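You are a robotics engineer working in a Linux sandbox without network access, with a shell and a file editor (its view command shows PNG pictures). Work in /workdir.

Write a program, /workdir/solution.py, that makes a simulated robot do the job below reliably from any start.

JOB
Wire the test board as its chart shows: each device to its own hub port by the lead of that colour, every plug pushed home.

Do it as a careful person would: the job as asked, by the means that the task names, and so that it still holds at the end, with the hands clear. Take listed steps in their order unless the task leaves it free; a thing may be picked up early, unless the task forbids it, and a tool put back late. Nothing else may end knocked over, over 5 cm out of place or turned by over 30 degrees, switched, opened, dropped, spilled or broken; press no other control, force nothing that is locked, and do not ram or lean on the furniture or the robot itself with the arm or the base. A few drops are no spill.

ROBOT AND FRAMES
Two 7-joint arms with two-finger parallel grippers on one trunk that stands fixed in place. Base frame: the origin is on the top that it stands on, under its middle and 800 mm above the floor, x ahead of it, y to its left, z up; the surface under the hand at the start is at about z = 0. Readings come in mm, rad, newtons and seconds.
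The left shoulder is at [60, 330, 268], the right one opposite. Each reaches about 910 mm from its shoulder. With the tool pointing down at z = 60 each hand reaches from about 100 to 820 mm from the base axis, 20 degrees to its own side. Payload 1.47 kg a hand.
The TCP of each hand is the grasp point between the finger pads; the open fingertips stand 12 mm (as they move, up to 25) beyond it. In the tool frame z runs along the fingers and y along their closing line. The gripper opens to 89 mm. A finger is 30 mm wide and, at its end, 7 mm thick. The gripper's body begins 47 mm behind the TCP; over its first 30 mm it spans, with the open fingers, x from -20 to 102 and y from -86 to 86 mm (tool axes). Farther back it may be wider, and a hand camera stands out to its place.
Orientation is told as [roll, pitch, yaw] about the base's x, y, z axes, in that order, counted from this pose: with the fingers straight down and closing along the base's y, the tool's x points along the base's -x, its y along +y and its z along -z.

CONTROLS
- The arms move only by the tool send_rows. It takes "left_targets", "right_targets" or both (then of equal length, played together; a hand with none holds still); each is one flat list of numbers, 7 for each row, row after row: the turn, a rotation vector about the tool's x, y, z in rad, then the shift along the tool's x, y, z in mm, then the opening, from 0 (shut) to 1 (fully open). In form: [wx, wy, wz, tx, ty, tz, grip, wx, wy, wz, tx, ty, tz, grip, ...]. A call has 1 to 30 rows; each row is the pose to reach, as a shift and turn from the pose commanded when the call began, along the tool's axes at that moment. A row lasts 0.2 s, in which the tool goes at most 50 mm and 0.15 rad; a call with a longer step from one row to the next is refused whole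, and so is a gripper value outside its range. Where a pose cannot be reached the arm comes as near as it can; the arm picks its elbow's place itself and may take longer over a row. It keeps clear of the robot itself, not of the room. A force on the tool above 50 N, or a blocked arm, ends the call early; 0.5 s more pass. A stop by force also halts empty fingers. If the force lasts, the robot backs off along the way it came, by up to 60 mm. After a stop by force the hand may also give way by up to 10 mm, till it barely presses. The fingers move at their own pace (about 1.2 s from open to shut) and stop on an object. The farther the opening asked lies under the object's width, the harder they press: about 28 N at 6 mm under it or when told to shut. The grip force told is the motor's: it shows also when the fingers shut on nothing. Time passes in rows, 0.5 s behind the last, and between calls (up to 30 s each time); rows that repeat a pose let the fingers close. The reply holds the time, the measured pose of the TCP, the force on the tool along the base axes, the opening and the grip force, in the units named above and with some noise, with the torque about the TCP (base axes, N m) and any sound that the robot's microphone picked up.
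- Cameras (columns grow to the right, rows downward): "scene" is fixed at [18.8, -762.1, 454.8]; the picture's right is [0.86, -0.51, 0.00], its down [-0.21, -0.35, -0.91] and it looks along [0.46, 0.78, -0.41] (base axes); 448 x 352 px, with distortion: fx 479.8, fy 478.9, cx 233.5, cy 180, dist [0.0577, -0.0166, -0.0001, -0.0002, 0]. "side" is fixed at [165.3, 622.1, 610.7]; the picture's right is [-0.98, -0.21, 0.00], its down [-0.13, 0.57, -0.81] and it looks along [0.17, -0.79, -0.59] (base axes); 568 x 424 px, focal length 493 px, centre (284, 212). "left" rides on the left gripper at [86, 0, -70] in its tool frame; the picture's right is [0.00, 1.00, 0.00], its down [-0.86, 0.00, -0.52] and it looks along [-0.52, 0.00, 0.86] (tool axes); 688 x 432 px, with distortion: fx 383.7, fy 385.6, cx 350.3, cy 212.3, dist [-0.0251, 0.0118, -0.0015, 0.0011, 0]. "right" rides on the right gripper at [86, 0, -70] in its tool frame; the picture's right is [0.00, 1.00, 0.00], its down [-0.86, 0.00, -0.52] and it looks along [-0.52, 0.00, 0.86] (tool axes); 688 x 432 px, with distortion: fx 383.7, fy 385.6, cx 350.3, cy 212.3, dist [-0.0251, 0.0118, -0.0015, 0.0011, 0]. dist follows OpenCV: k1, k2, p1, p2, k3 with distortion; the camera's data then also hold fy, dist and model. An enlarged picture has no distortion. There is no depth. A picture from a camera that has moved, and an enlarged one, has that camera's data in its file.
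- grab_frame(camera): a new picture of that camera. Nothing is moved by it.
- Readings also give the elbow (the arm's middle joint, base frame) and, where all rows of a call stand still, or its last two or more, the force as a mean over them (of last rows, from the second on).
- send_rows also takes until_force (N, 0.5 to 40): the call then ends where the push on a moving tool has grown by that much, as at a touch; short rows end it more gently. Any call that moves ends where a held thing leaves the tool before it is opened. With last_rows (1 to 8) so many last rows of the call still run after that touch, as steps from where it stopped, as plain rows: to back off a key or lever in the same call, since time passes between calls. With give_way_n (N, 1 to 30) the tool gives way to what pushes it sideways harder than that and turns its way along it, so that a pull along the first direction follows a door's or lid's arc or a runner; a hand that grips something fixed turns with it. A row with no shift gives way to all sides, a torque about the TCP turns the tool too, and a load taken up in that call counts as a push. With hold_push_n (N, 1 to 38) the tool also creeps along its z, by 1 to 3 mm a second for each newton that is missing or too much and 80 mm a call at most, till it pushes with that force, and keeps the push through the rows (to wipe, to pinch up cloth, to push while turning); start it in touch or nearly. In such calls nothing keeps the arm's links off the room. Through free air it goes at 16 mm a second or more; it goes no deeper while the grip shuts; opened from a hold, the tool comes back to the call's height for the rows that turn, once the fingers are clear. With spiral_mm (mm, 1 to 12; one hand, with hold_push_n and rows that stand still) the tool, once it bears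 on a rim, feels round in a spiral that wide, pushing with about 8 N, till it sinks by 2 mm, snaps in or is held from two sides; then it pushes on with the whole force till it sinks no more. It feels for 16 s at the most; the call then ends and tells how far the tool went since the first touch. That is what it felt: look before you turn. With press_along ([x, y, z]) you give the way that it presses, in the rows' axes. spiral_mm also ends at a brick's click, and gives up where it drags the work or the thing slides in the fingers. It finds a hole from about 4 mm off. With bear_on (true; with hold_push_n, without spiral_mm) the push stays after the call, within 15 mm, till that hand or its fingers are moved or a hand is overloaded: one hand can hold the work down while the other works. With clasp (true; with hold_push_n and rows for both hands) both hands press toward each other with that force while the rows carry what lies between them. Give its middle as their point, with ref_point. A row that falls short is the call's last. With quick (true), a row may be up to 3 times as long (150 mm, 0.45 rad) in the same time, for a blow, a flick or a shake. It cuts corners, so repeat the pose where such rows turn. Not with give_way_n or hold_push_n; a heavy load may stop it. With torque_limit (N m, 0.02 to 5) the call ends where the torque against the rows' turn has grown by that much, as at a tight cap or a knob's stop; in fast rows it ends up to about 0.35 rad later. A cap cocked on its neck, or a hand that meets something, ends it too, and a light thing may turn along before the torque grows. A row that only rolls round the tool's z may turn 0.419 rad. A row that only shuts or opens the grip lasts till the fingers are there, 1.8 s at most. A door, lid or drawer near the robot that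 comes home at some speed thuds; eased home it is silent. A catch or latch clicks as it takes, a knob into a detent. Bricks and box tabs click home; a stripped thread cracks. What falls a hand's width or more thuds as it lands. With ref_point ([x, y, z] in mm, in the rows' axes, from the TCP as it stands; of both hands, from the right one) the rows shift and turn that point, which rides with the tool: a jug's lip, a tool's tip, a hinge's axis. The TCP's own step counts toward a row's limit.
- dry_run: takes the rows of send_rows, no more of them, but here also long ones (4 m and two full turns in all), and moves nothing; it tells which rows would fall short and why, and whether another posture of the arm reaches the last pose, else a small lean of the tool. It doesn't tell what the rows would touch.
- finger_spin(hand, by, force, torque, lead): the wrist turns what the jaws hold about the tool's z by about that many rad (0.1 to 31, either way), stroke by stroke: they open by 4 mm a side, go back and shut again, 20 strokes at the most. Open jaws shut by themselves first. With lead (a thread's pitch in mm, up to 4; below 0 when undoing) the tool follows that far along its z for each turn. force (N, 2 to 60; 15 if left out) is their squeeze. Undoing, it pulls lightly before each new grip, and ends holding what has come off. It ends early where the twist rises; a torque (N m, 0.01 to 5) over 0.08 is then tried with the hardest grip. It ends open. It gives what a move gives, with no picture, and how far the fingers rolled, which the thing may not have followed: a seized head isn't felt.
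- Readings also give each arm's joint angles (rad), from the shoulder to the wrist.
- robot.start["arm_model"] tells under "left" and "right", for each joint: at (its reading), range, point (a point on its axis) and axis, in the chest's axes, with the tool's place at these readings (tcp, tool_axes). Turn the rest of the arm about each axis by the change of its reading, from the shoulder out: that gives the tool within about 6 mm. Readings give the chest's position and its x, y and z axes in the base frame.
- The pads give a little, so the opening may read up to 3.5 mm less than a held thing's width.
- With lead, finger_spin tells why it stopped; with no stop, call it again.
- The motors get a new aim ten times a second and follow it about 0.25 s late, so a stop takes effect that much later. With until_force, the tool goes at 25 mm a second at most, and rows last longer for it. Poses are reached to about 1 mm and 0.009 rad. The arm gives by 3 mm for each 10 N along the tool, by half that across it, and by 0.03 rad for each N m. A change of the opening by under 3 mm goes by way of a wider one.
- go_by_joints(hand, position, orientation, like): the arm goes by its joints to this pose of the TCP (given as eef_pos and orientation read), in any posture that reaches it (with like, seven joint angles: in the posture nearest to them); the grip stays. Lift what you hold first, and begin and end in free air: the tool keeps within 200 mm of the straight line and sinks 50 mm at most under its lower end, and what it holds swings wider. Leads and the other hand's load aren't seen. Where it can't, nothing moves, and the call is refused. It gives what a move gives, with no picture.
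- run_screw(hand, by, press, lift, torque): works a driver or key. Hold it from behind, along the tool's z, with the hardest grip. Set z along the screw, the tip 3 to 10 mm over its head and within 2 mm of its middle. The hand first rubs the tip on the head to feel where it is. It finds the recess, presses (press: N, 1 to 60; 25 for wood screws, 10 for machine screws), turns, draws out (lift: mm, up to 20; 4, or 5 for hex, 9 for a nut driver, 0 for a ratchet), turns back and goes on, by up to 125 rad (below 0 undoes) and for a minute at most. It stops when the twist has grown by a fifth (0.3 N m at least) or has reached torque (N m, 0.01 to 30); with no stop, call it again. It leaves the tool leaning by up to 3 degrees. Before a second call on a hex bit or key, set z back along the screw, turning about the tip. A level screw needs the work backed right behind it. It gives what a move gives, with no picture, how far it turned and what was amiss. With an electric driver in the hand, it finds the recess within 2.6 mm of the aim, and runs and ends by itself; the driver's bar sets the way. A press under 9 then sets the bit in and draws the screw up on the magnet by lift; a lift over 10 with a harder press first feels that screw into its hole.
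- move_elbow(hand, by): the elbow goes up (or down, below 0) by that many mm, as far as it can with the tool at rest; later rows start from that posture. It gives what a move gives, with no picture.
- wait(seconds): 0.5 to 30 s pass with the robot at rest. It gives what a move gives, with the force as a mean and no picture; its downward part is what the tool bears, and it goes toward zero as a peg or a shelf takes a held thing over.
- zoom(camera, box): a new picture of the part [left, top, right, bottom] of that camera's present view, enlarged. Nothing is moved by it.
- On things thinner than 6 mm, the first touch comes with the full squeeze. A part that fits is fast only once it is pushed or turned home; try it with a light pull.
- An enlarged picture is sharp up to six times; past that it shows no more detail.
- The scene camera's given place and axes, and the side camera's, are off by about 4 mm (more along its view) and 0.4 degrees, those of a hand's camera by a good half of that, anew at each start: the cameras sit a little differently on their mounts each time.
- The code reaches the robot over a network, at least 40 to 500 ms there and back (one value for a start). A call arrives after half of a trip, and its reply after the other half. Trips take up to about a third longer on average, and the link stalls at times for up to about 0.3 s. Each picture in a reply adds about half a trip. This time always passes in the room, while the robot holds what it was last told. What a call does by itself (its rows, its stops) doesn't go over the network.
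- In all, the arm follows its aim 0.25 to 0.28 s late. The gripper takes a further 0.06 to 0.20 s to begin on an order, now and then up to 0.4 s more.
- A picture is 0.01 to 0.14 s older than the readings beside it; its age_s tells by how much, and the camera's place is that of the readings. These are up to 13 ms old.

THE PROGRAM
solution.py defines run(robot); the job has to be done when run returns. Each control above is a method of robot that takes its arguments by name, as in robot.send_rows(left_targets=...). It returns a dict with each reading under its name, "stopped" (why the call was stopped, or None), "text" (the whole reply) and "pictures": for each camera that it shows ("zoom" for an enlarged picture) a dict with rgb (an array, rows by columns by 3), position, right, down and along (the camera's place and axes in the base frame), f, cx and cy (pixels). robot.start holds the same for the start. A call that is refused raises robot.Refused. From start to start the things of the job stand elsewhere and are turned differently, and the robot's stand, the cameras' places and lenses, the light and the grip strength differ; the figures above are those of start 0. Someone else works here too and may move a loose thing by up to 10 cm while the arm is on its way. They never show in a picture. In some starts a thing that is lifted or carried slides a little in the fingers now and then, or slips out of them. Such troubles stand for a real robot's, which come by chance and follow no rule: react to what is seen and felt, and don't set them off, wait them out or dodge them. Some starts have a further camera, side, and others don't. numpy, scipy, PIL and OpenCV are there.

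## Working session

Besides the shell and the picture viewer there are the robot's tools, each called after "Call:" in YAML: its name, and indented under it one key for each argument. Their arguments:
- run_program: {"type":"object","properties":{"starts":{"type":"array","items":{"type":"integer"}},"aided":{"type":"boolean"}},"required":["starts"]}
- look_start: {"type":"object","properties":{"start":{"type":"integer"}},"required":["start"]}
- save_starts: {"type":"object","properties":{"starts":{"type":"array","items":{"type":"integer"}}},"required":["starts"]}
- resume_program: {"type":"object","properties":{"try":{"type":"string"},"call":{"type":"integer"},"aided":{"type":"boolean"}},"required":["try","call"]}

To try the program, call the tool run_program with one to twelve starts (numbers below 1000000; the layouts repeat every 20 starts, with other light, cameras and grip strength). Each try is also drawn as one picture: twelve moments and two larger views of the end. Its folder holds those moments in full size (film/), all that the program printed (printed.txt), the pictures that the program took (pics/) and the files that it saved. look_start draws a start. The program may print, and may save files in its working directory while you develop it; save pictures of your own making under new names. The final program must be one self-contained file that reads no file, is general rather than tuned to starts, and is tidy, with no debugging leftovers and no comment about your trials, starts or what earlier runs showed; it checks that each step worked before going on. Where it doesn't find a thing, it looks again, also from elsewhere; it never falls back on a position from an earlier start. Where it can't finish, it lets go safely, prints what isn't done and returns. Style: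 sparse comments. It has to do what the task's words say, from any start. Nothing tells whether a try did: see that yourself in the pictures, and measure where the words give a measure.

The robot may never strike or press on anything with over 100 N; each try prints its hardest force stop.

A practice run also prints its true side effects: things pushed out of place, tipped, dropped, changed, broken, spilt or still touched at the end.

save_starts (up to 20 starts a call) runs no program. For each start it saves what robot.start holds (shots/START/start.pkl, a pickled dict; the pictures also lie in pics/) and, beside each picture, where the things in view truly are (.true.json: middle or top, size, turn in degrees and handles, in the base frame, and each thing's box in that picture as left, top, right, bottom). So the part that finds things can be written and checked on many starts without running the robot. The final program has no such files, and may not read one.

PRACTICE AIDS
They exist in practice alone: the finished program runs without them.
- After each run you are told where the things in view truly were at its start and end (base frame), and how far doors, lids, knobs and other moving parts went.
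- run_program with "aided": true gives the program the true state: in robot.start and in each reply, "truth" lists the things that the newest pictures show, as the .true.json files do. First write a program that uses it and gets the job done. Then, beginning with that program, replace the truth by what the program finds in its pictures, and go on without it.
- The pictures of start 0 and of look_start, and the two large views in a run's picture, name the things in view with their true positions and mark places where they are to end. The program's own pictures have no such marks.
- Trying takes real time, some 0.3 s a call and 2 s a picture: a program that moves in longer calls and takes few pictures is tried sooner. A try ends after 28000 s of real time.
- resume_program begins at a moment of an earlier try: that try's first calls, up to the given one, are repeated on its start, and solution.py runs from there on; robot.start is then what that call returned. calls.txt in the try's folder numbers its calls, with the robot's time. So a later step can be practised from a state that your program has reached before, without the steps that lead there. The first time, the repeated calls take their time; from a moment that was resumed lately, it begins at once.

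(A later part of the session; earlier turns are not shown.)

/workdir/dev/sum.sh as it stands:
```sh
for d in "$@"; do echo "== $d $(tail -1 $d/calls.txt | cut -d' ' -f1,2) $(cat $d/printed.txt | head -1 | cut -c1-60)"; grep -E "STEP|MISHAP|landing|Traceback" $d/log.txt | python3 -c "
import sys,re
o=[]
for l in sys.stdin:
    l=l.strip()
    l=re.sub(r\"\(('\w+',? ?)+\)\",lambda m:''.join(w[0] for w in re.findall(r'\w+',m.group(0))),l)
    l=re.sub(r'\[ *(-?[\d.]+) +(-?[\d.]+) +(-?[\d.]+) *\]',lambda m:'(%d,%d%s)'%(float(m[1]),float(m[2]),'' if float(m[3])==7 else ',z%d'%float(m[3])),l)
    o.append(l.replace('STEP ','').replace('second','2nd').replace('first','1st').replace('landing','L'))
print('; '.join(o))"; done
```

Call:
run_program:
  starts: [419,400,403,409,412,413,416,417,418,422,430,439]

```text
start 419: the program ran to its end; ended at 622 s after 239 calls; force stops 0; side effects: none; picture: runs/025_start419/film.png
truly, at the start (base frame, mm): green lead middle [185.0, 246.0, 3.0]; green plug middle [312.0, 213.0, 7.0], turned -119.0 degrees; green plug middle [281.0, 157.0, 7.0], turned -119.0 degrees; red lead middle [272.0, 55.0, 3.0]; red plug middle [383.0, 125.0, 7.0], turned -72.0 degrees; red plug middle [402.0, 64.0, 7.0], turned -72.0 degrees; blue lead middle [236.0, -43.0, 3.0]; blue plug middle [359.0, 0.0, 7.0], turned -85.0 degrees; blue plug middle [365.0, -64.0, 7.0], turned -85.0 degrees; yellow lead middle [213.0, -171.0, 3.0]; yellow plug middle [343.0, -173.0, 7.0], turned -105.0 degrees; yellow plug middle [326.0, -235.0, 7.0], turned -105.0 degrees; blue chip capsule middle [162.0, 265.0, 6.0], turned -180.0 degrees; brass ballast ring middle [172.0, 315.0, 6.0], turned 180.0 degrees
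truly, at the end (base frame, mm): green lead middle [329.0, 61.0, 28.0]; green plug middle [438.0, -29.0, 39.0], turned -90.0 degrees; green plug middle [439.0, 130.0, 40.0], turned 42.0 degrees; red lead middle [321.0, -52.0, 19.0]; red plug middle [439.0, 47.0, 40.0], turned -90.0 degrees; red plug middle [438.0, -150.0, 39.0], turned -90.0 degrees; blue lead middle [319.0, -151.0, 17.0]; blue plug middle [439.0, -67.0, 40.0], turned -90.0 degrees; blue plug middle [438.0, -235.0, 39.0], turned -90.0 degrees; yellow lead middle [324.0, 101.0, 21.0]; yellow plug middle [439.0, 215.0, 40.0], turned -90.0 degrees; yellow plug middle [439.0, 9.0, 40.0], turned -90.0 degrees; carrier leaflet middle [449.0, 570.0, 133.0], turned -90.0 degrees; red funnel insert middle [230.0, 495.0, 14.0], turned 180.0 degrees; brass ballast ring middle [172.0, 315.0, 6.0], turned 180.0 degrees
All four leads are wired as the chart shows, every plug pushed home.

start 400: the program ran to its end; ended at 649 s after 239 calls; force stops 0; side effects: none; picture: runs/025_start400/film.png
truly, at the start (base frame, mm): green lead middle [210.0, 193.0, 3.0]; green plug middle [338.0, 163.0, 7.0], turned -118.0 degrees; green plug middle [308.0, 106.0, 7.0], turned -118.0 degrees; red lead middle [212.0, -13.0, 5.0]; red plug middle [334.0, 17.0, 7.0], turned -95.0 degrees; red plug middle [342.0, -48.0, 7.0], turned -90.0 degrees; blue lead middle [238.0, -72.0, 3.0]; blue plug middle [365.0, -91.0, 7.0], turned -117.0 degrees; blue plug middle [342.0, -155.0, 7.0], turned -111.0 degrees; yellow lead middle [266.0, -226.0, 3.0]; yellow plug middle [396.0, -213.0, 7.0], turned -98.0 degrees; yellow plug middle [387.0, -277.0, 7.0], turned -98.0 degrees; blue chip capsule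 middle [162.0, 215.0, 6.0], turned 180.0 degrees; brass ballast ring middle [172.0, 265.0, 6.0], turned 180.0 degrees
truly, at the end (base frame, mm): green lead middle [330.0, 12.0, 28.0]; green plug middle [439.0, -79.0, 40.0], turned -90.0 degrees; green plug middle [439.0, 80.0, 40.0], turned -30.0 degrees; red lead middle [322.0, -102.0, 20.0]; red plug middle [439.0, -3.0, 40.0], turned -90.0 degrees; red plug middle [439.0, -200.0, 40.0], turned 178.0 degrees; blue lead middle [319.0, -202.0, 18.0]; blue plug middle [439.0, -117.0, 40.0], turned -90.0 degrees; blue plug middle [439.0, -285.0, 40.0], turned -90.0 degrees; yellow lead middle [323.0, 52.0, 21.0]; yellow plug middle [439.0, 165.0, 40.0], turned -90.0 degrees; yellow plug middle [439.0, -41.0, 40.0], turned -90.0 degrees; carrier leaflet middle [449.0, 520.0, 133.0], turned -90.0 degrees; red funnel insert middle [230.0, 445.0, 14.0], turned 180.0 degrees; numbered carrier body middle [168.0, 442.0, 15.0], turned -160.0 degrees; ribbed carrier foot middle [197.0, 510.0, 9.0], turned 180.0 degrees
All four leads are wired as the chart shows, every plug pushed home.

start 403: the program ran to its end; ended at 672 s after 241 calls; force stops 0; side effects: none; picture: runs/025_start403/film.png
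truly, at the start (base frame, mm): green lead middle [137.0, 50.0, 4.0]; green plug middle [261.0, 84.0, 8.0], turned -90.0 degrees; green plug middle [265.0, 20.0, 7.0], turned -89.0 degrees; red lead middle [266.0, 71.0, 3.0]; red plug middle [391.0, 110.0, 7.0], turned -87.0 degrees; red plug middle [395.0, 46.0, 7.0], turned -87.0 degrees; blue lead middle [222.0, -174.0, 3.0]; blue plug middle [306.0, -74.0, 7.0], turned -54.0 degrees; blue plug middle [344.0, -126.0, 7.0], turned -54.0 degrees; yellow lead middle [187.0, -310.0, 3.0]; yellow plug middle [282.0, -220.0, 7.0], turned -60.0 degrees; yellow plug middle [313.0, -276.0, 7.0], turned -60.0 degrees; blue chip capsule middle [162.0, 215.0, 6.0], turned 180.0 degrees; brass ballast ring middle [172.0, 265.0, 6.0], turned 180.0 degrees
truly, at the end (base frame, mm): green lead middle [329.0, 11.0, 28.0]; green plug middle [438.0, -79.0, 39.0], turned -90.0 degrees; green plug middle [439.0, 80.0, 40.0], turned 179.0 degrees; red lead middle [322.0, -102.0, 18.0]; red plug middle [439.0, -3.0, 40.0], turned -90.0 degrees; red plug middle [438.0, -200.0, 39.0], turned -90.0 degrees; blue lead middle [320.0, -201.0, 17.0]; blue plug middle [439.0, -117.0, 40.0], turned -90.0 degrees; blue plug middle [438.0, -285.0, 39.0], turned -90.0 degrees; yellow lead middle [323.0, 52.0, 20.0]; yellow plug middle [439.0, 165.0, 40.0], turned -90.0 degrees; yellow plug middle [438.0, -41.0, 39.0], turned -90.0 degrees; carrier leaflet middle [449.0, 520.0, 133.0], turned -90.0 degrees; red funnel insert middle [230.0, 445.0, 14.0], turned 180.0 degrees; numbered carrier body middle [168.0, 442.0, 15.0], turned -160.0 degrees; ribbed carrier foot middle [197.0, 510.0, 9.0], turned 180.0 degrees
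All four leads are wired as the chart shows, every plug pushed home.

start 409: the program ran to its end; ended at 657 s after 257 calls; force stops 0; side effects: none; picture: runs/025_start409/film.png
truly, at the start (base frame, mm): green lead middle [133.0, 43.0, 3.0]; green plug middle [260.0, 74.0, 7.0], turned -91.0 degrees; green plug middle [259.0, 10.0, 7.0], turned -92.0 degrees; red lead middle [253.0, -12.0, 3.0]; red plug middle [367.0, 51.0, 7.0], turned -76.0 degrees; red plug middle [384.0, -11.0, 7.0], turned -75.0 degrees; blue lead middle [209.0, -154.0, 3.0]; blue plug middle [328.0, -100.0, 7.0], turned -80.0 degrees; blue plug middle [339.0, -163.0, 7.0], turned -80.0 degrees; yellow lead middle [278.0, -202.0, 3.0]; yellow plug middle [407.0, -170.0, 7.0], turned -124.0 degrees; yellow plug middle [371.0, -223.0, 7.0], turned -124.0 degrees; blue chip capsule middle [162.0, 215.0, 6.0], turned 180.0 degrees; brass ballast ring middle [172.0, 265.0, 6.0], turned 180.0 degrees
truly, at the end (base frame, mm): green lead middle [319.0, -1.0, 19.0]; green plug middle [439.0, 80.0, 40.0], turned -90.0 degrees; green plug middle [439.0, -79.0, 40.0], turned -90.0 degrees; red lead middle [322.0, -102.0, 18.0]; red plug middle [439.0, -3.0, 40.0], turned -90.0 degrees; red plug middle [438.0, -200.0, 39.0], turned -90.0 degrees; blue lead middle [319.0, -201.0, 17.0]; blue plug middle [439.0, -117.0, 40.0], turned -90.0 degrees; blue plug middle [439.0, -285.0, 40.0], turned -90.0 degrees; yellow lead middle [336.0, 33.0, 22.0]; yellow plug middle [439.0, 165.0, 40.0], turned -90.0 degrees; yellow plug middle [439.0, -41.0, 40.0], turned -90.0 degrees; carrier leaflet middle [449.0, 520.0, 133.0], turned -90.0 degrees; red funnel insert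 middle [230.0, 445.0, 14.0], turned 180.0 degrees; numbered carrier body middle [168.0, 442.0, 15.0], turned -160.0 degrees; ribbed carrier foot middle [197.0, 510.0, 9.0], turned 180.0 degrees
All four leads are wired as the chart shows, every plug pushed home.

start 412: the program ran to its end; ended at 670 s after 240 calls; force stops 0; side effects: none; picture: runs/025_start412/film.png
truly, at the start (base frame, mm): green lead middle [166.0, 98.0, 4.0]; green plug middle [289.0, 144.0, 7.0], turned -84.0 degrees; green plug middle [296.0, 80.0, 7.0], turned -84.0 degrees; red lead middle [282.0, 81.0, 3.0]; red plug middle [404.0, 129.0, 7.0], turned -83.0 degrees; red plug middle [412.0, 65.0, 7.0], turned -83.0 degrees; blue lead middle [239.0, -139.0, 4.0]; blue plug middle [366.0, -93.0, 7.0], turned -84.0 degrees; blue plug middle [364.0, -161.0, 7.0], turned -83.0 degrees; yellow lead middle [246.0, -217.0, 3.0]; yellow plug middle [377.0, -220.0, 7.0], turned -100.0 degrees; yellow plug middle [359.0, -281.0, 7.0], turned -106.0 degrees; blue chip capsule middle [162.0, 215.0, 6.0], turned -180.0 degrees; brass ballast ring middle [172.0, 265.0, 6.0], turned 180.0 degrees
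truly, at the end (base frame, mm): green lead middle [318.0, 0.0, 21.0]; green plug middle [439.0, 80.0, 40.0], turned -90.0 degrees; green plug middle [439.0, -79.0, 40.0], turned -118.0 degrees; red lead middle [322.0, -102.0, 18.0]; red plug middle [439.0, -3.0, 40.0], turned -90.0 degrees; red plug middle [439.0, -200.0, 40.0], turned -90.0 degrees; blue lead middle [320.0, -200.0, 17.0]; blue plug middle [439.0, -117.0, 40.0], turned -90.0 degrees; blue plug middle [439.0, -285.0, 40.0], turned -90.0 degrees; yellow lead middle [323.0, 60.0, 21.0]; yellow plug middle [439.0, 165.0, 40.0], turned -90.0 degrees; yellow plug middle [439.0, -41.0, 40.0], turned -90.0 degrees; carrier leaflet middle [449.0, 520.0, 133.0], turned -90.0 degrees
All four leads are wired as the chart shows, every plug pushed home.

start 413: the program ran to its end; ended at 640 s after 257 calls; force stops 0; side effects: none; picture: runs/025_start413/film.png
truly, at the start (base frame, mm): green lead middle [163.0, 73.0, 3.0]; green plug middle [280.0, 132.0, 7.0], turned -77.0 degrees; green plug middle [294.0, 69.0, 7.0], turned -77.0 degrees; red lead middle [297.0, 97.0, 6.0]; red plug middle [426.0, 87.0, 7.0], turned -109.0 degrees; red plug middle [405.0, 26.0, 7.0], turned -109.0 degrees; blue lead middle [204.0, -109.0, 4.0]; blue plug middle [345.0, -67.0, 7.0], turned -81.0 degrees; blue plug middle [311.0, -133.0, 7.0], turned -73.0 degrees; yellow lead middle [238.0, -194.0, 4.0]; yellow plug middle [351.0, -200.0, 7.0], turned -118.0 degrees; yellow plug middle [363.0, -267.0, 7.0], turned -112.0 degrees; blue chip capsule middle [162.0, 265.0, 6.0], turned 180.0 degrees; brass ballast ring middle [172.0, 315.0, 6.0], turned 180.0 degrees
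truly, at the end (base frame, mm): green lead middle [318.0, 51.0, 18.0]; green plug middle [439.0, 130.0, 40.0], turned -90.0 degrees; green plug middle [439.0, -29.0, 40.0], turned -90.0 degrees; red lead middle [321.0, -49.0, 19.0]; red plug middle [439.0, 47.0, 40.0], turned -90.0 degrees; red plug middle [439.0, -150.0, 40.0], turned -90.0 degrees; blue lead middle [319.0, -153.0, 18.0]; blue plug middle [439.0, -67.0, 40.0], turned -90.0 degrees; blue plug middle [438.0, -235.0, 40.0], turned -91.0 degrees; yellow lead middle [323.0, 108.0, 21.0]; yellow plug middle [439.0, 215.0, 40.0], turned -90.0 degrees; yellow plug middle [439.0, 9.0, 40.0], turned -90.0 degrees; carrier leaflet middle [449.0, 570.0, 133.0], turned -90.0 degrees; red funnel insert middle [230.0, 495.0, 14.0], turned 180.0 degrees; brass ballast ring middle [172.0, 315.0, 6.0], turned 180.0 degrees
All four leads are wired as the chart shows, every plug pushed home.

start 416: the program ran to its end; ended at 682 s after 243 calls; force stops 1, the hardest at 54 N; side effects: none; picture: runs/025_start416/film.png
truly, at the start (base frame, mm): green lead middle [153.0, 46.0, 4.0]; green plug middle [277.0, 87.0, 7.0], turned -86.0 degrees; green plug middle [282.0, 22.0, 7.0], turned -86.0 degrees; red lead middle [284.0, 88.0, 3.0]; red plug middle [414.0, 74.0, 7.0], turned -110.0 degrees; red plug middle [392.0, 14.0, 7.0], turned -110.0 degrees; blue lead middle [225.0, -97.0, 3.0]; blue plug middle [355.0, -111.0, 7.0], turned -111.0 degrees; blue plug middle [332.0, -171.0, 7.0], turned -111.0 degrees; yellow lead middle [174.0, -302.0, 3.0]; yellow plug middle [300.0, -268.0, 7.0], turned -89.0 degrees; yellow plug middle [301.0, -332.0, 7.0], turned -89.0 degrees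; blue chip capsule middle [162.0, 165.0, 6.0], turned 180.0 degrees
truly, at the end (base frame, mm): green lead middle [330.0, -39.0, 28.0]; green plug middle [439.0, -129.0, 40.0], turned -90.0 degrees; green plug middle [439.0, 30.0, 40.0], turned -151.0 degrees; red lead middle [322.0, -152.0, 19.0]; red plug middle [439.0, -53.0, 40.0], turned -90.0 degrees; red plug middle [439.0, -250.0, 40.0], turned -90.0 degrees; blue lead middle [320.0, -251.0, 17.0]; blue plug middle [439.0, -167.0, 39.0], turned -90.0 degrees; blue plug middle [439.0, -335.0, 40.0], turned -90.0 degrees; yellow lead middle [324.0, 1.0, 21.0]; yellow plug middle [439.0, 115.0, 40.0], turned -90.0 degrees; yellow plug middle [439.0, -91.0, 40.0], turned -90.0 degrees; carrier leaflet middle [449.0, 470.0, 133.0], turned -90.0 degrees; red funnel insert middle [230.0, 395.0, 14.0], turned 180.0 degrees; numbered carrier body middle [168.0, 392.0, 15.0], turned -160.0 degrees; ribbed carrier foot middle [197.0, 460.0, 9.0], turned 180.0 degrees
All four leads are wired as the chart shows, every plug pushed home.

start 417: the program ran to its end; ended at 615 s after 222 calls; force stops 0; side effects: none; picture: runs/025_start417/film.png
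truly, at the start (base frame, mm): green lead middle [144.0, 66.0, 3.0]; green plug middle [257.0, 130.0, 7.0], turned -75.0 degrees; green plug middle [274.0, 68.0, 7.0], turned -75.0 degrees; red lead middle [291.0, 31.0, 3.0]; red plug middle [407.0, 97.0, 7.0], turned -79.0 degrees; red plug middle [419.0, 34.0, 7.0], turned -79.0 degrees; blue lead middle [263.0, -222.0, 3.0]; blue plug middle [346.0, -122.0, 7.0], turned -56.0 degrees; blue plug middle [384.0, -174.0, 7.0], turned -55.0 degrees; yellow lead middle [153.0, -195.0, 4.0]; yellow plug middle [267.0, -132.0, 7.0], turned -76.0 degrees; yellow plug middle [284.0, -200.0, 7.0], turned -78.0 degrees; blue chip capsule middle [162.0, 215.0, 6.0], turned 180.0 degrees; brass ballast ring middle [172.0, 265.0, 6.0], turned 180.0 degrees
truly, at the end (base frame, mm): green lead middle [318.0, 0.0, 19.0]; green plug middle [439.0, 80.0, 40.0], turned -90.0 degrees; green plug middle [439.0, -79.0, 40.0], turned -90.0 degrees; red lead middle [322.0, -102.0, 21.0]; red plug middle [439.0, -3.0, 40.0], turned -90.0 degrees; red plug middle [439.0, -200.0, 40.0], turned -90.0 degrees; blue lead middle [328.0, -207.0, 28.0]; blue plug middle [438.0, -285.0, 41.0], turned -29.0 degrees; blue plug middle [439.0, -117.0, 40.0], turned -90.0 degrees; yellow lead middle [323.0, 59.0, 21.0]; yellow plug middle [439.0, 165.0, 40.0], turned -91.0 degrees; yellow plug middle [439.0, -41.0, 40.0], turned -90.0 degrees; carrier leaflet middle [449.0, 520.0, 133.0], turned -90.0 degrees
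All four leads are wired as the chart shows, every plug pushed home.

start 418: the program ran to its end; ended at 584 s after 221 calls; force stops 0; side effects: none; picture: runs/025_start418/film.png
truly, at the start (base frame, mm): green lead middle [203.0, 159.0, 3.0]; green plug middle [334.0, 137.0, 7.0], turned -117.0 degrees; green plug middle [305.0, 80.0, 7.0], turned -117.0 degrees; red lead middle [272.0, 27.0, 3.0]; red plug middle [401.0, 12.0, 7.0], turned -111.0 degrees; red plug middle [379.0, -48.0, 7.0], turned -111.0 degrees; blue lead middle [268.0, -174.0, 4.0]; blue plug middle [381.0, -118.0, 7.0], turned -75.0 degrees; blue plug middle [398.0, -180.0, 7.0], turned -75.0 degrees; yellow lead middle [186.0, -175.0, 3.0]; yellow plug middle [315.0, -192.0, 7.0], turned -112.0 degrees; yellow plug middle [292.0, -252.0, 7.0], turned -112.0 degrees; blue chip capsule middle [162.0, 215.0, 6.0], turned 180.0 degrees; carrier leaflet middle [449.0, 520.0, 133.0], turned -90.0 degrees
truly, at the end (base frame, mm): green lead middle [330.0, 11.0, 27.0]; green plug middle [438.0, -79.0, 40.0], turned -91.0 degrees; green plug middle [439.0, 80.0, 40.0], turned -44.0 degrees; red lead middle [322.0, -99.0, 18.0]; red plug middle [439.0, -3.0, 40.0], turned -90.0 degrees; red plug middle [438.0, -200.0, 39.0], turned -90.0 degrees; blue lead middle [320.0, -200.0, 18.0]; blue plug middle [439.0, -117.0, 40.0], turned -90.0 degrees; blue plug middle [439.0, -285.0, 40.0], turned -91.0 degrees; yellow lead middle [324.0, 52.0, 20.0]; yellow plug middle [439.0, 165.0, 40.0], turned -90.0 degrees; yellow plug middle [439.0, -41.0, 40.0], turned -90.0 degrees; carrier leaflet middle [449.0, 520.0, 133.0], turned -90.0 degrees
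All four leads are wired as the chart shows, every plug pushed home.

start 422: the program ran to its end; ended at 618 s after 239 calls; force stops 0; side effects: none; picture: runs/025_start422/film.png
truly, at the start (base frame, mm): green lead middle [236.0, 179.0, 3.0]; green plug middle [362.0, 143.0, 7.0], turned -120.0 degrees; green plug middle [330.0, 88.0, 7.0], turned -120.0 degrees; red lead middle [215.0, 0.0, 3.0]; red plug middle [345.0, 18.0, 7.0], turned -96.0 degrees; red plug middle [338.0, -45.0, 7.0], turned -96.0 degrees; blue lead middle [279.0, -129.0, 3.0]; blue plug middle [404.0, -95.0, 7.0], turned -89.0 degrees; blue plug middle [406.0, -159.0, 7.0], turned -89.0 degrees; yellow lead middle [194.0, -312.0, 3.0]; yellow plug middle [294.0, -228.0, 7.0], turned -64.0 degrees; yellow plug middle [322.0, -286.0, 7.0], turned -64.0 degrees; blue chip capsule middle [162.0, 215.0, 6.0], turned -180.0 degrees
truly, at the end (base frame, mm): green lead middle [330.0, 11.0, 28.0]; green plug middle [439.0, -79.0, 40.0], turned -90.0 degrees; green plug middle [439.0, 80.0, 40.0], turned -1.0 degrees; red lead middle [321.0, -102.0, 18.0]; red plug middle [439.0, -3.0, 40.0], turned -90.0 degrees; red plug middle [438.0, -200.0, 39.0], turned -90.0 degrees; blue lead middle [319.0, -201.0, 16.0]; blue plug middle [438.0, -117.0, 39.0], turned -90.0 degrees; blue plug middle [438.0, -285.0, 40.0], turned -90.0 degrees; yellow lead middle [324.0, 52.0, 20.0]; yellow plug middle [439.0, 165.0, 40.0], turned -90.0 degrees; yellow plug middle [439.0, -41.0, 40.0], turned -90.0 degrees; carrier leaflet middle [449.0, 520.0, 133.0], turned -90.0 degrees; red funnel insert middle [230.0, 445.0, 14.0], turned 180.0 degrees; numbered carrier body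 middle [168.0, 442.0, 15.0], turned -160.0 degrees; ribbed carrier foot middle [197.0, 510.0, 9.0], turned 180.0 degrees
All four leads are wired as the chart shows, every plug pushed home.

start 430: the program ran to its end; ended at 640 s after 241 calls; force stops 0; side effects: none; picture: runs/025_start430/film.png
truly, at the start (base frame, mm): green lead middle [201.0, 180.0, 3.0]; green plug middle [332.0, 186.0, 7.0], turned -102.0 degrees; green plug middle [319.0, 123.0, 7.0], turned -102.0 degrees; red lead middle [251.0, -23.0, 3.0]; red plug middle [378.0, 5.0, 7.0], turned -92.0 degrees; red plug middle [376.0, -59.0, 7.0], turned -92.0 degrees; blue lead middle [243.0, -137.0, 3.0]; blue plug middle [372.0, -121.0, 7.0], turned -97.0 degrees; blue plug middle [365.0, -184.0, 7.0], turned -97.0 degrees; yellow lead middle [232.0, -297.0, 3.0]; yellow plug middle [358.0, -266.0, 7.0], turned -90.0 degrees; yellow plug middle [358.0, -330.0, 7.0], turned -90.0 degrees; blue chip capsule middle [161.0, 210.0, 6.0], turned -176.0 degrees; brass ballast ring middle [172.0, 265.0, 6.0], turned 180.0 degrees
truly, at the end (base frame, mm): green lead middle [329.0, 11.0, 28.0]; green plug middle [439.0, -79.0, 40.0], turned -90.0 degrees; green plug middle [438.0, 80.0, 39.0], turned 3.0 degrees; red lead middle [321.0, -103.0, 20.0]; red plug middle [438.0, -4.0, 41.0], turned -88.0 degrees; red plug middle [439.0, -200.0, 40.0], turned -90.0 degrees; blue lead middle [319.0, -201.0, 16.0]; blue plug middle [439.0, -117.0, 40.0], turned -90.0 degrees; blue plug middle [438.0, -285.0, 39.0], turned -90.0 degrees; yellow lead middle [323.0, 51.0, 21.0]; yellow plug middle [439.0, 165.0, 40.0], turned -90.0 degrees; yellow plug middle [438.0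, -41.0, 39.0], turned -90.0 degrees; carrier leaflet middle [449.0, 520.0, 133.0], turned -90.0 degrees; red funnel insert middle [230.0, 445.0, 14.0], turned 180.0 degrees
All four leads are wired as the chart shows, every plug pushed home.

start 439: the program ran to its end; ended at 601 s after 241 calls; force stops 0; side effects: none; picture: runs/025_start439/film.png
truly, at the start (base frame, mm): green lead middle [185.0, 246.0, 3.0]; green plug middle [312.0, 213.0, 7.0], turned -119.0 degrees; green plug middle [281.0, 157.0, 7.0], turned -119.0 degrees; red lead middle [272.0, 55.0, 3.0]; red plug middle [383.0, 124.0, 7.0], turned -72.0 degrees; red plug middle [402.0, 64.0, 7.0], turned -72.0 degrees; blue lead middle [236.0, -43.0, 3.0]; blue plug middle [359.0, 0.0, 7.0], turned -85.0 degrees; blue plug middle [365.0, -64.0, 7.0], turned -85.0 degrees; yellow lead middle [213.0, -171.0, 3.0]; yellow plug middle [343.0, -174.0, 7.0], turned -105.0 degrees; yellow plug middle [326.0, -235.0, 7.0], turned -105.0 degrees; blue chip capsule middle [162.0, 265.0, 6.0], turned 180.0 degrees; brass ballast ring middle [172.0, 315.0, 6.0], turned 180.0 degrees
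truly, at the end (base frame, mm): green lead middle [330.0, 62.0, 29.0]; green plug middle [439.0, -29.0, 40.0], turned -90.0 degrees; green plug middle [439.0, 130.0, 40.0], turned -87.0 degrees; red lead middle [321.0, -52.0, 20.0]; red plug middle [439.0, 47.0, 40.0], turned -90.0 degrees; red plug middle [439.0, -150.0, 40.0], turned -90.0 degrees; blue lead middle [319.0, -151.0, 18.0]; blue plug middle [439.0, -67.0, 40.0], turned -90.0 degrees; blue plug middle [439.0, -235.0, 40.0], turned -90.0 degrees; yellow lead middle [323.0, 102.0, 22.0]; yellow plug middle [439.0, 215.0, 41.0], turned -90.0 degrees; yellow plug middle [438.0, 9.0, 41.0], turned -90.0 degrees; carrier leaflet middle [449.0, 570.0, 133.0], turned -90.0 degrees; red funnel insert middle [230.0, 495.0, 14.0], turned 180.0 degrees; numbered carrier body middle [168.0, 492.0, 15.0], turned -160.0 degrees; brass ballast ring middle [172.0, 315.0, 6.0], turned 180.0 degrees
All four leads are wired as the chart shows, every plug pushed home.
```

```bash
cd /workdir; grep -n -B8 -A8 -m1 'stops so far' runs/025_start416/log.txt | cut -c1-420; bash dev/sum.sh runs/025_*
```

```text
113-landing 7 [ 344.71 -167.44    7.  ] 0.59
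114-   mv 161.9 r [ 349.8 -112.4  454.1] rpy [ 0.02 -0.01 -0.  ] err [-0.6 -1.8 -0.2] [-4.  5.  2.] F [-0.2  0.9 -0.9] w 13.9 {'until_force': 4.0} 
115-   mv 166.7 r [ 372.4 -114.1  549.8] rpy [ 0.08 -0.11 -0.01] err [ 1.2 -3.2 -1.1] [-1.  7.  1.] F [0.  0.2 0.1] w 13.9 {'until_force': 4.0} 
116-   mv 185.0 r [ 245.2 -277.4  265. ] rpy [ 0.01 -0.    0.  ] err [2.4 2.7 0.3] [-5. -1. -0.] F [-0.1  0.2 -0.3] w 13.9 {'until_force': 4.0} 
117-   mv 196.9 r [ 411.  -335.7   64.2] rpy [-0. -0.  0.] err [ 0.4 -1.8  0.2] [ 3. -2. -0.] F [ 0.9 -0.3 -0.6] w 13.9 {'until_force': 4.0} 
118-   mv 198.4 r [ 417.  -335.7   64.2] rpy [-0. -0.  0.] err [-0.9 -0.4 -0.1] [ 1. -1. -0.] F [ 0.6 -0.3 -0.4] w 13.9  
119-   mv 201.2 r [ 431.  -335.7   64.2] rpy [0.   0.   0.01] err [-1.8  0.4  0.4] [-2.  4. -7.] F [ 0.8  1.  -1.7] w 13.9 {'until_force': 10.0} ["stopped in row 8 (right hand): the force on the tool changed by as much as was asked; the commanded pose now lies on the row's line, as far along as the tool got"]
120-   mv 202.2 r [ 427.2 -335.3   64.6] rpy [-0.   -0.   -0.01] err [-1.3  0.1 -0.4] [ 3. -2.  5.] F [0.7 2.6 0.2] w 13.9  
121:   mv 206.7 r [ 426.6 -335.2   64.4] rpy [-0.02  0.02 -0.  ] err [11.8  0.6 -0.9] [16. 25. -1.] F [  1.3  -0.3 -13.9] w 13.9 {'hold_push_n': 15, 'spiral_mm': 5, 'press_along': [-1, 0, 0]} ['the right tool went since the first touch: [9.7, 0.3, -0.9]', 'heard: snap', 'stops so far: 1, the hardest at 54 N', 'stopped in row 3 (right hand): the force on the tool passed its limit at 54 N (the readings are from after t
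122-   mv 208.2 r [ 446.  -334.6   63.5] rpy [-0.02  0.03 -0.  ] err [-7.5  0.   0.1] [ 4.  4. -0.] F [-5.  -0.4  3.7] w 13.9 {'until_force': 25.0} ['stops so far: 1, the hardest at 54 N', "stopped in row 3 (right hand): the force on the tool changed by as much as was asked; the commanded pose now lies on the row's line, as far along as the tool got"]
123-seated snap [ 3.55  1.14 -0.55]
124-   mv 209.2 r [ 438.5 -334.6   63.6] rpy [-0.02  0.03 -0.  ] err [0. 0. 0.] [0. 0. 0.] F [-4.8  0.1  3.6] w 13.9  ['stops so far: 1, the hardest at 54 N']
125-   mv 210.9 r [ 438.5 -334.6   63.6] rpy [-0.02  0.03 -0.  ] err [ 0.  -0.9 -0.4] [-2. -2.  0.] F [-3.4 -1.2  0.6] w 23.7  ['stops so far: 1, the hardest at 54 N']
126-   mv 212.7 r [ 432.5 -334.6  133.6] rpy [-0.02  0.03 -0.  ] err [0.1 0.2 0. ] [ 2.  3. -0.] F [-0.3  0.8  0. ] w 24.1  ['stops so far: 1, the hardest at 54 N']
127-   mv 215.1 r [ 279.7 -280.5  370. ] rpy [ 0.    0.27 -0.  ] err [ 0.2 -1.9  0.4] [-1.  2.  3.] F [ 0.4 -0.5  0.1] w 88.5  ['stops so far: 1, the hardest at 54 N']
128-   pic 22 None [ 1.03 -0.76 -0.53  2.13 -0.2   1.92 -2.51] cpu 23.9
129-   mv 217.7 r [ 219.7 -110.5  370. ] rpy [0.   0.16 0.01] err [ 2.1 -0.9  4.7] [-2. 11. -5.] F [-0.4 -0.7 -0.3] w 88.5  ['stops so far: 1, the hardest at 54 N']
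== runs/025_start400 239 648.6 All four leads are wired as the chart shows, every plug push
1st brgy (342,-155); aside yellow (387,-277) (387,-384); 1st brgy (343,-155); aside yellow (398,-214) (398,-334); 1st brgy (342,-154); L 7 (344,-133) 0.53; 2nd b (320,-139); 1st rgy (344,-35); L 6 (344,-3) 0.7; 2nd r (326,-27); 1st gy (337,163); L 4 (344,78) 0.55; 2nd g (313,63); 1st y (383,-386); L 3 (344,167) 0.75; 2nd y (341,166)
== runs/025_start403 241 671.9 All four leads are wired as the chart shows, every plug push
1st brgy (344,-127); aside yellow (314,-277) (349,-386); 1st brgy (344,-127); aside yellow (283,-221) (349,-336); 1st brgy (344,-127); L 7 (344,-118) 0.59; 2nd b (320,-127); 1st rgy (395,44); L 6 (354,-21) 0.64; 2nd r (340,-24); 1st gy (369,139); L 4 (344,76) 0.55; 2nd g (319,60); 1st y (355,-388); L 3 (344,165) 0.75; 2nd y (345,168)
== runs/025_start409 257 657.2 All four leads are wired as the chart shows, every plug push
1st brgy (339,-163); aside yellow (371,-223) (371,-384); 1st brgy (339,-163); aside yellow (399,-182) (399,-334); 1st brgy (339,-163); aside yellow (383,-318) (383,-334); 1st brgy (339,-163); L 7 (343,-116) 0.59; 2nd b (321,-124); 1st rgy (384,-10); L 6 (354,-19) 0.64; 2nd r (344,-15); 1st gy (273,39); L 4 (344,77) 0.55; 2nd g (321,74); 1st y (365,-384); L 3 (344,167) 0.75; 2nd y (323,111)
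== runs/025_start412 240 670.1 All four leads are wired as the chart shows, every plug push
1st brgy (365,-161); aside yellow (359,-281) (359,-384); 1st brgy (365,-161); aside yellow (380,-222) (380,-334); 1st brgy (365,-161); L 7 (344,-116) 0.59; 2nd b (321,-125); 1st rgy (413,65); L 6 (344,-2) 0.7; 2nd r (334,-3); 1st gy (316,137); L 4 (344,78) 0.55; 2nd g (328,62); 1st y (355,-384); L 3 (344,167) 0.75; 2nd y (340,168)
== runs/025_start413 257 640.2 All four leads are wired as the chart shows, every plug push
1st brgy (311,-134); aside yellow (363,-269) (363,-336); 1st brgy (316,-139); aside yellow (359,-201) (359,-286); 1st brgy (328,-207); L 7 (344,-68) 0.59; 2nd b (322,-68,z10); MISHAP the plug isn't held; 2nd b (327,-69,z11); 1st rgy (405,24); L 6 (354,21) 0.61; 2nd r (339,15); 1st gy (294,67); L 4 (344,126) 0.55; 2nd g (328,125); 1st y (325,-280); L 3 (344,216) 0.75; 2nd y (345,216)
== runs/025_start416 243 681.4 All four leads are wired as the chart shows, every plug push
1st brgy (332,-171); aside yellow (302,-332) (349,-435); 1st brgy (332,-171); aside yellow (305,-267) (349,-385); 1st brgy (332,-172); L 7 (344,-167) 0.59; 2nd b (319,-174); 1st rgy (392,13); L 6 (344,-53) 0.7; 2nd r (333,-57); 1st gy (326,113); L 4 (344,27) 0.55; 2nd g (308,8); 1st y (355,-435); L 3 (344,117) 0.75; 2nd y (338,111)
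== runs/025_start417 222 615.3 All four leads are wired as the chart shows, every plug push
1st brgy (383,-173); aside yellow (284,-200) (349,-384); 1st brgy (383,-173); L 5 (344,-287) -0.6; 2nd b (306,-258); 1st rgy (419,34); L 6 (343,-3) 0.7; 2nd r (322,-11); 1st gy (273,68); L 4 (343,78) 0.55; 2nd g (322,78); 1st y (344,-384); L 3 (343,167) 0.75; 2nd y (340,167)
== runs/025_start418 221 583.7 All four leads are wired as the chart shows, every plug push
1st brgy (399,-179); aside yellow (293,-252) (350,-385); 1st brgy (401,-180); L 7 (285,-117) 0.59; 2nd b (274,-130); 1st rgy (379,-48); L 6 (344,-3) 0.7; 2nd r (333,-9); 1st gy (335,137); L 4 (344,77) 0.55; 2nd g (319,58); 1st y (355,-385); L 3 (344,167) 0.75; 2nd y (363,167)
== runs/025_start419 239 621.9 All four leads are wired as the chart shows, every plug push
1st brgy (366,-63); aside yellow (328,-235) (350,-335); 1st brgy (365,-63); aside yellow (347,-175) (350,-285); 1st brgy (366,-63); L 7 (345,-66) 0.59; 2nd b (320,-74); 1st rgy (403,64); L 6 (344,46) 0.7; 2nd r (335,50); 1st gy (312,213); L 4 (344,128) 0.55; 2nd g (318,116); 1st y (346,-334); L 3 (344,217) 0.75; 2nd y (341,218)
== runs/025_start422 239 617.4 All four leads are wired as the chart shows, every plug push
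1st brgy (407,-160); aside yellow (323,-286) (350,-385); 1st brgy (407,-160); aside yellow (296,-228) (350,-335); 1st brgy (407,-160); L 7 (345,-133) 0.53; 2nd b (325,-138); 1st rgy (339,-46); L 6 (345,-12) 0.67; 2nd r (327,-18); 1st gy (363,142); L 4 (345,77) 0.55; 2nd g (315,62); 1st y (355,-384); L 3 (345,166) 0.75; 2nd y (343,166)
== runs/025_start430 241 639.8 All four leads are wired as the chart shows, every plug push
1st brgy (366,-184); aside yellow (359,-330) (359,-385); 1st brgy (366,-184); aside yellow (360,-266) (360,-335); 1st brgy (366,-184); L 7 (345,-149) 0.47; 2nd b (322,-152); 1st rgy (377,-58); L 6 (345,-3) 0.7; 2nd r (331,-12); 1st gy (332,186); L 4 (345,78) 0.55; 2nd g (315,64); 1st y (356,-386); L 3 (345,167) 0.75; 2nd y (344,168)
== runs/025_start439 241 601.0 All four leads are wired as the chart shows, every plug push
1st brgy (365,-64); aside yellow (327,-237) (349,-335); 1st brgy (365,-64); aside yellow (347,-175) (349,-285); 1st brgy (365,-64); L 7 (344,-67) 0.59; 2nd b (321,-73); 1st rgy (402,63); L 6 (344,46) 0.7; 2nd r (329,44); 1st gy (312,212); L 4 (344,127) 0.55; 2nd g (315,113); 1st y (353,-335); L 3 (344,216) 0.75; 2nd y (341,220)
```

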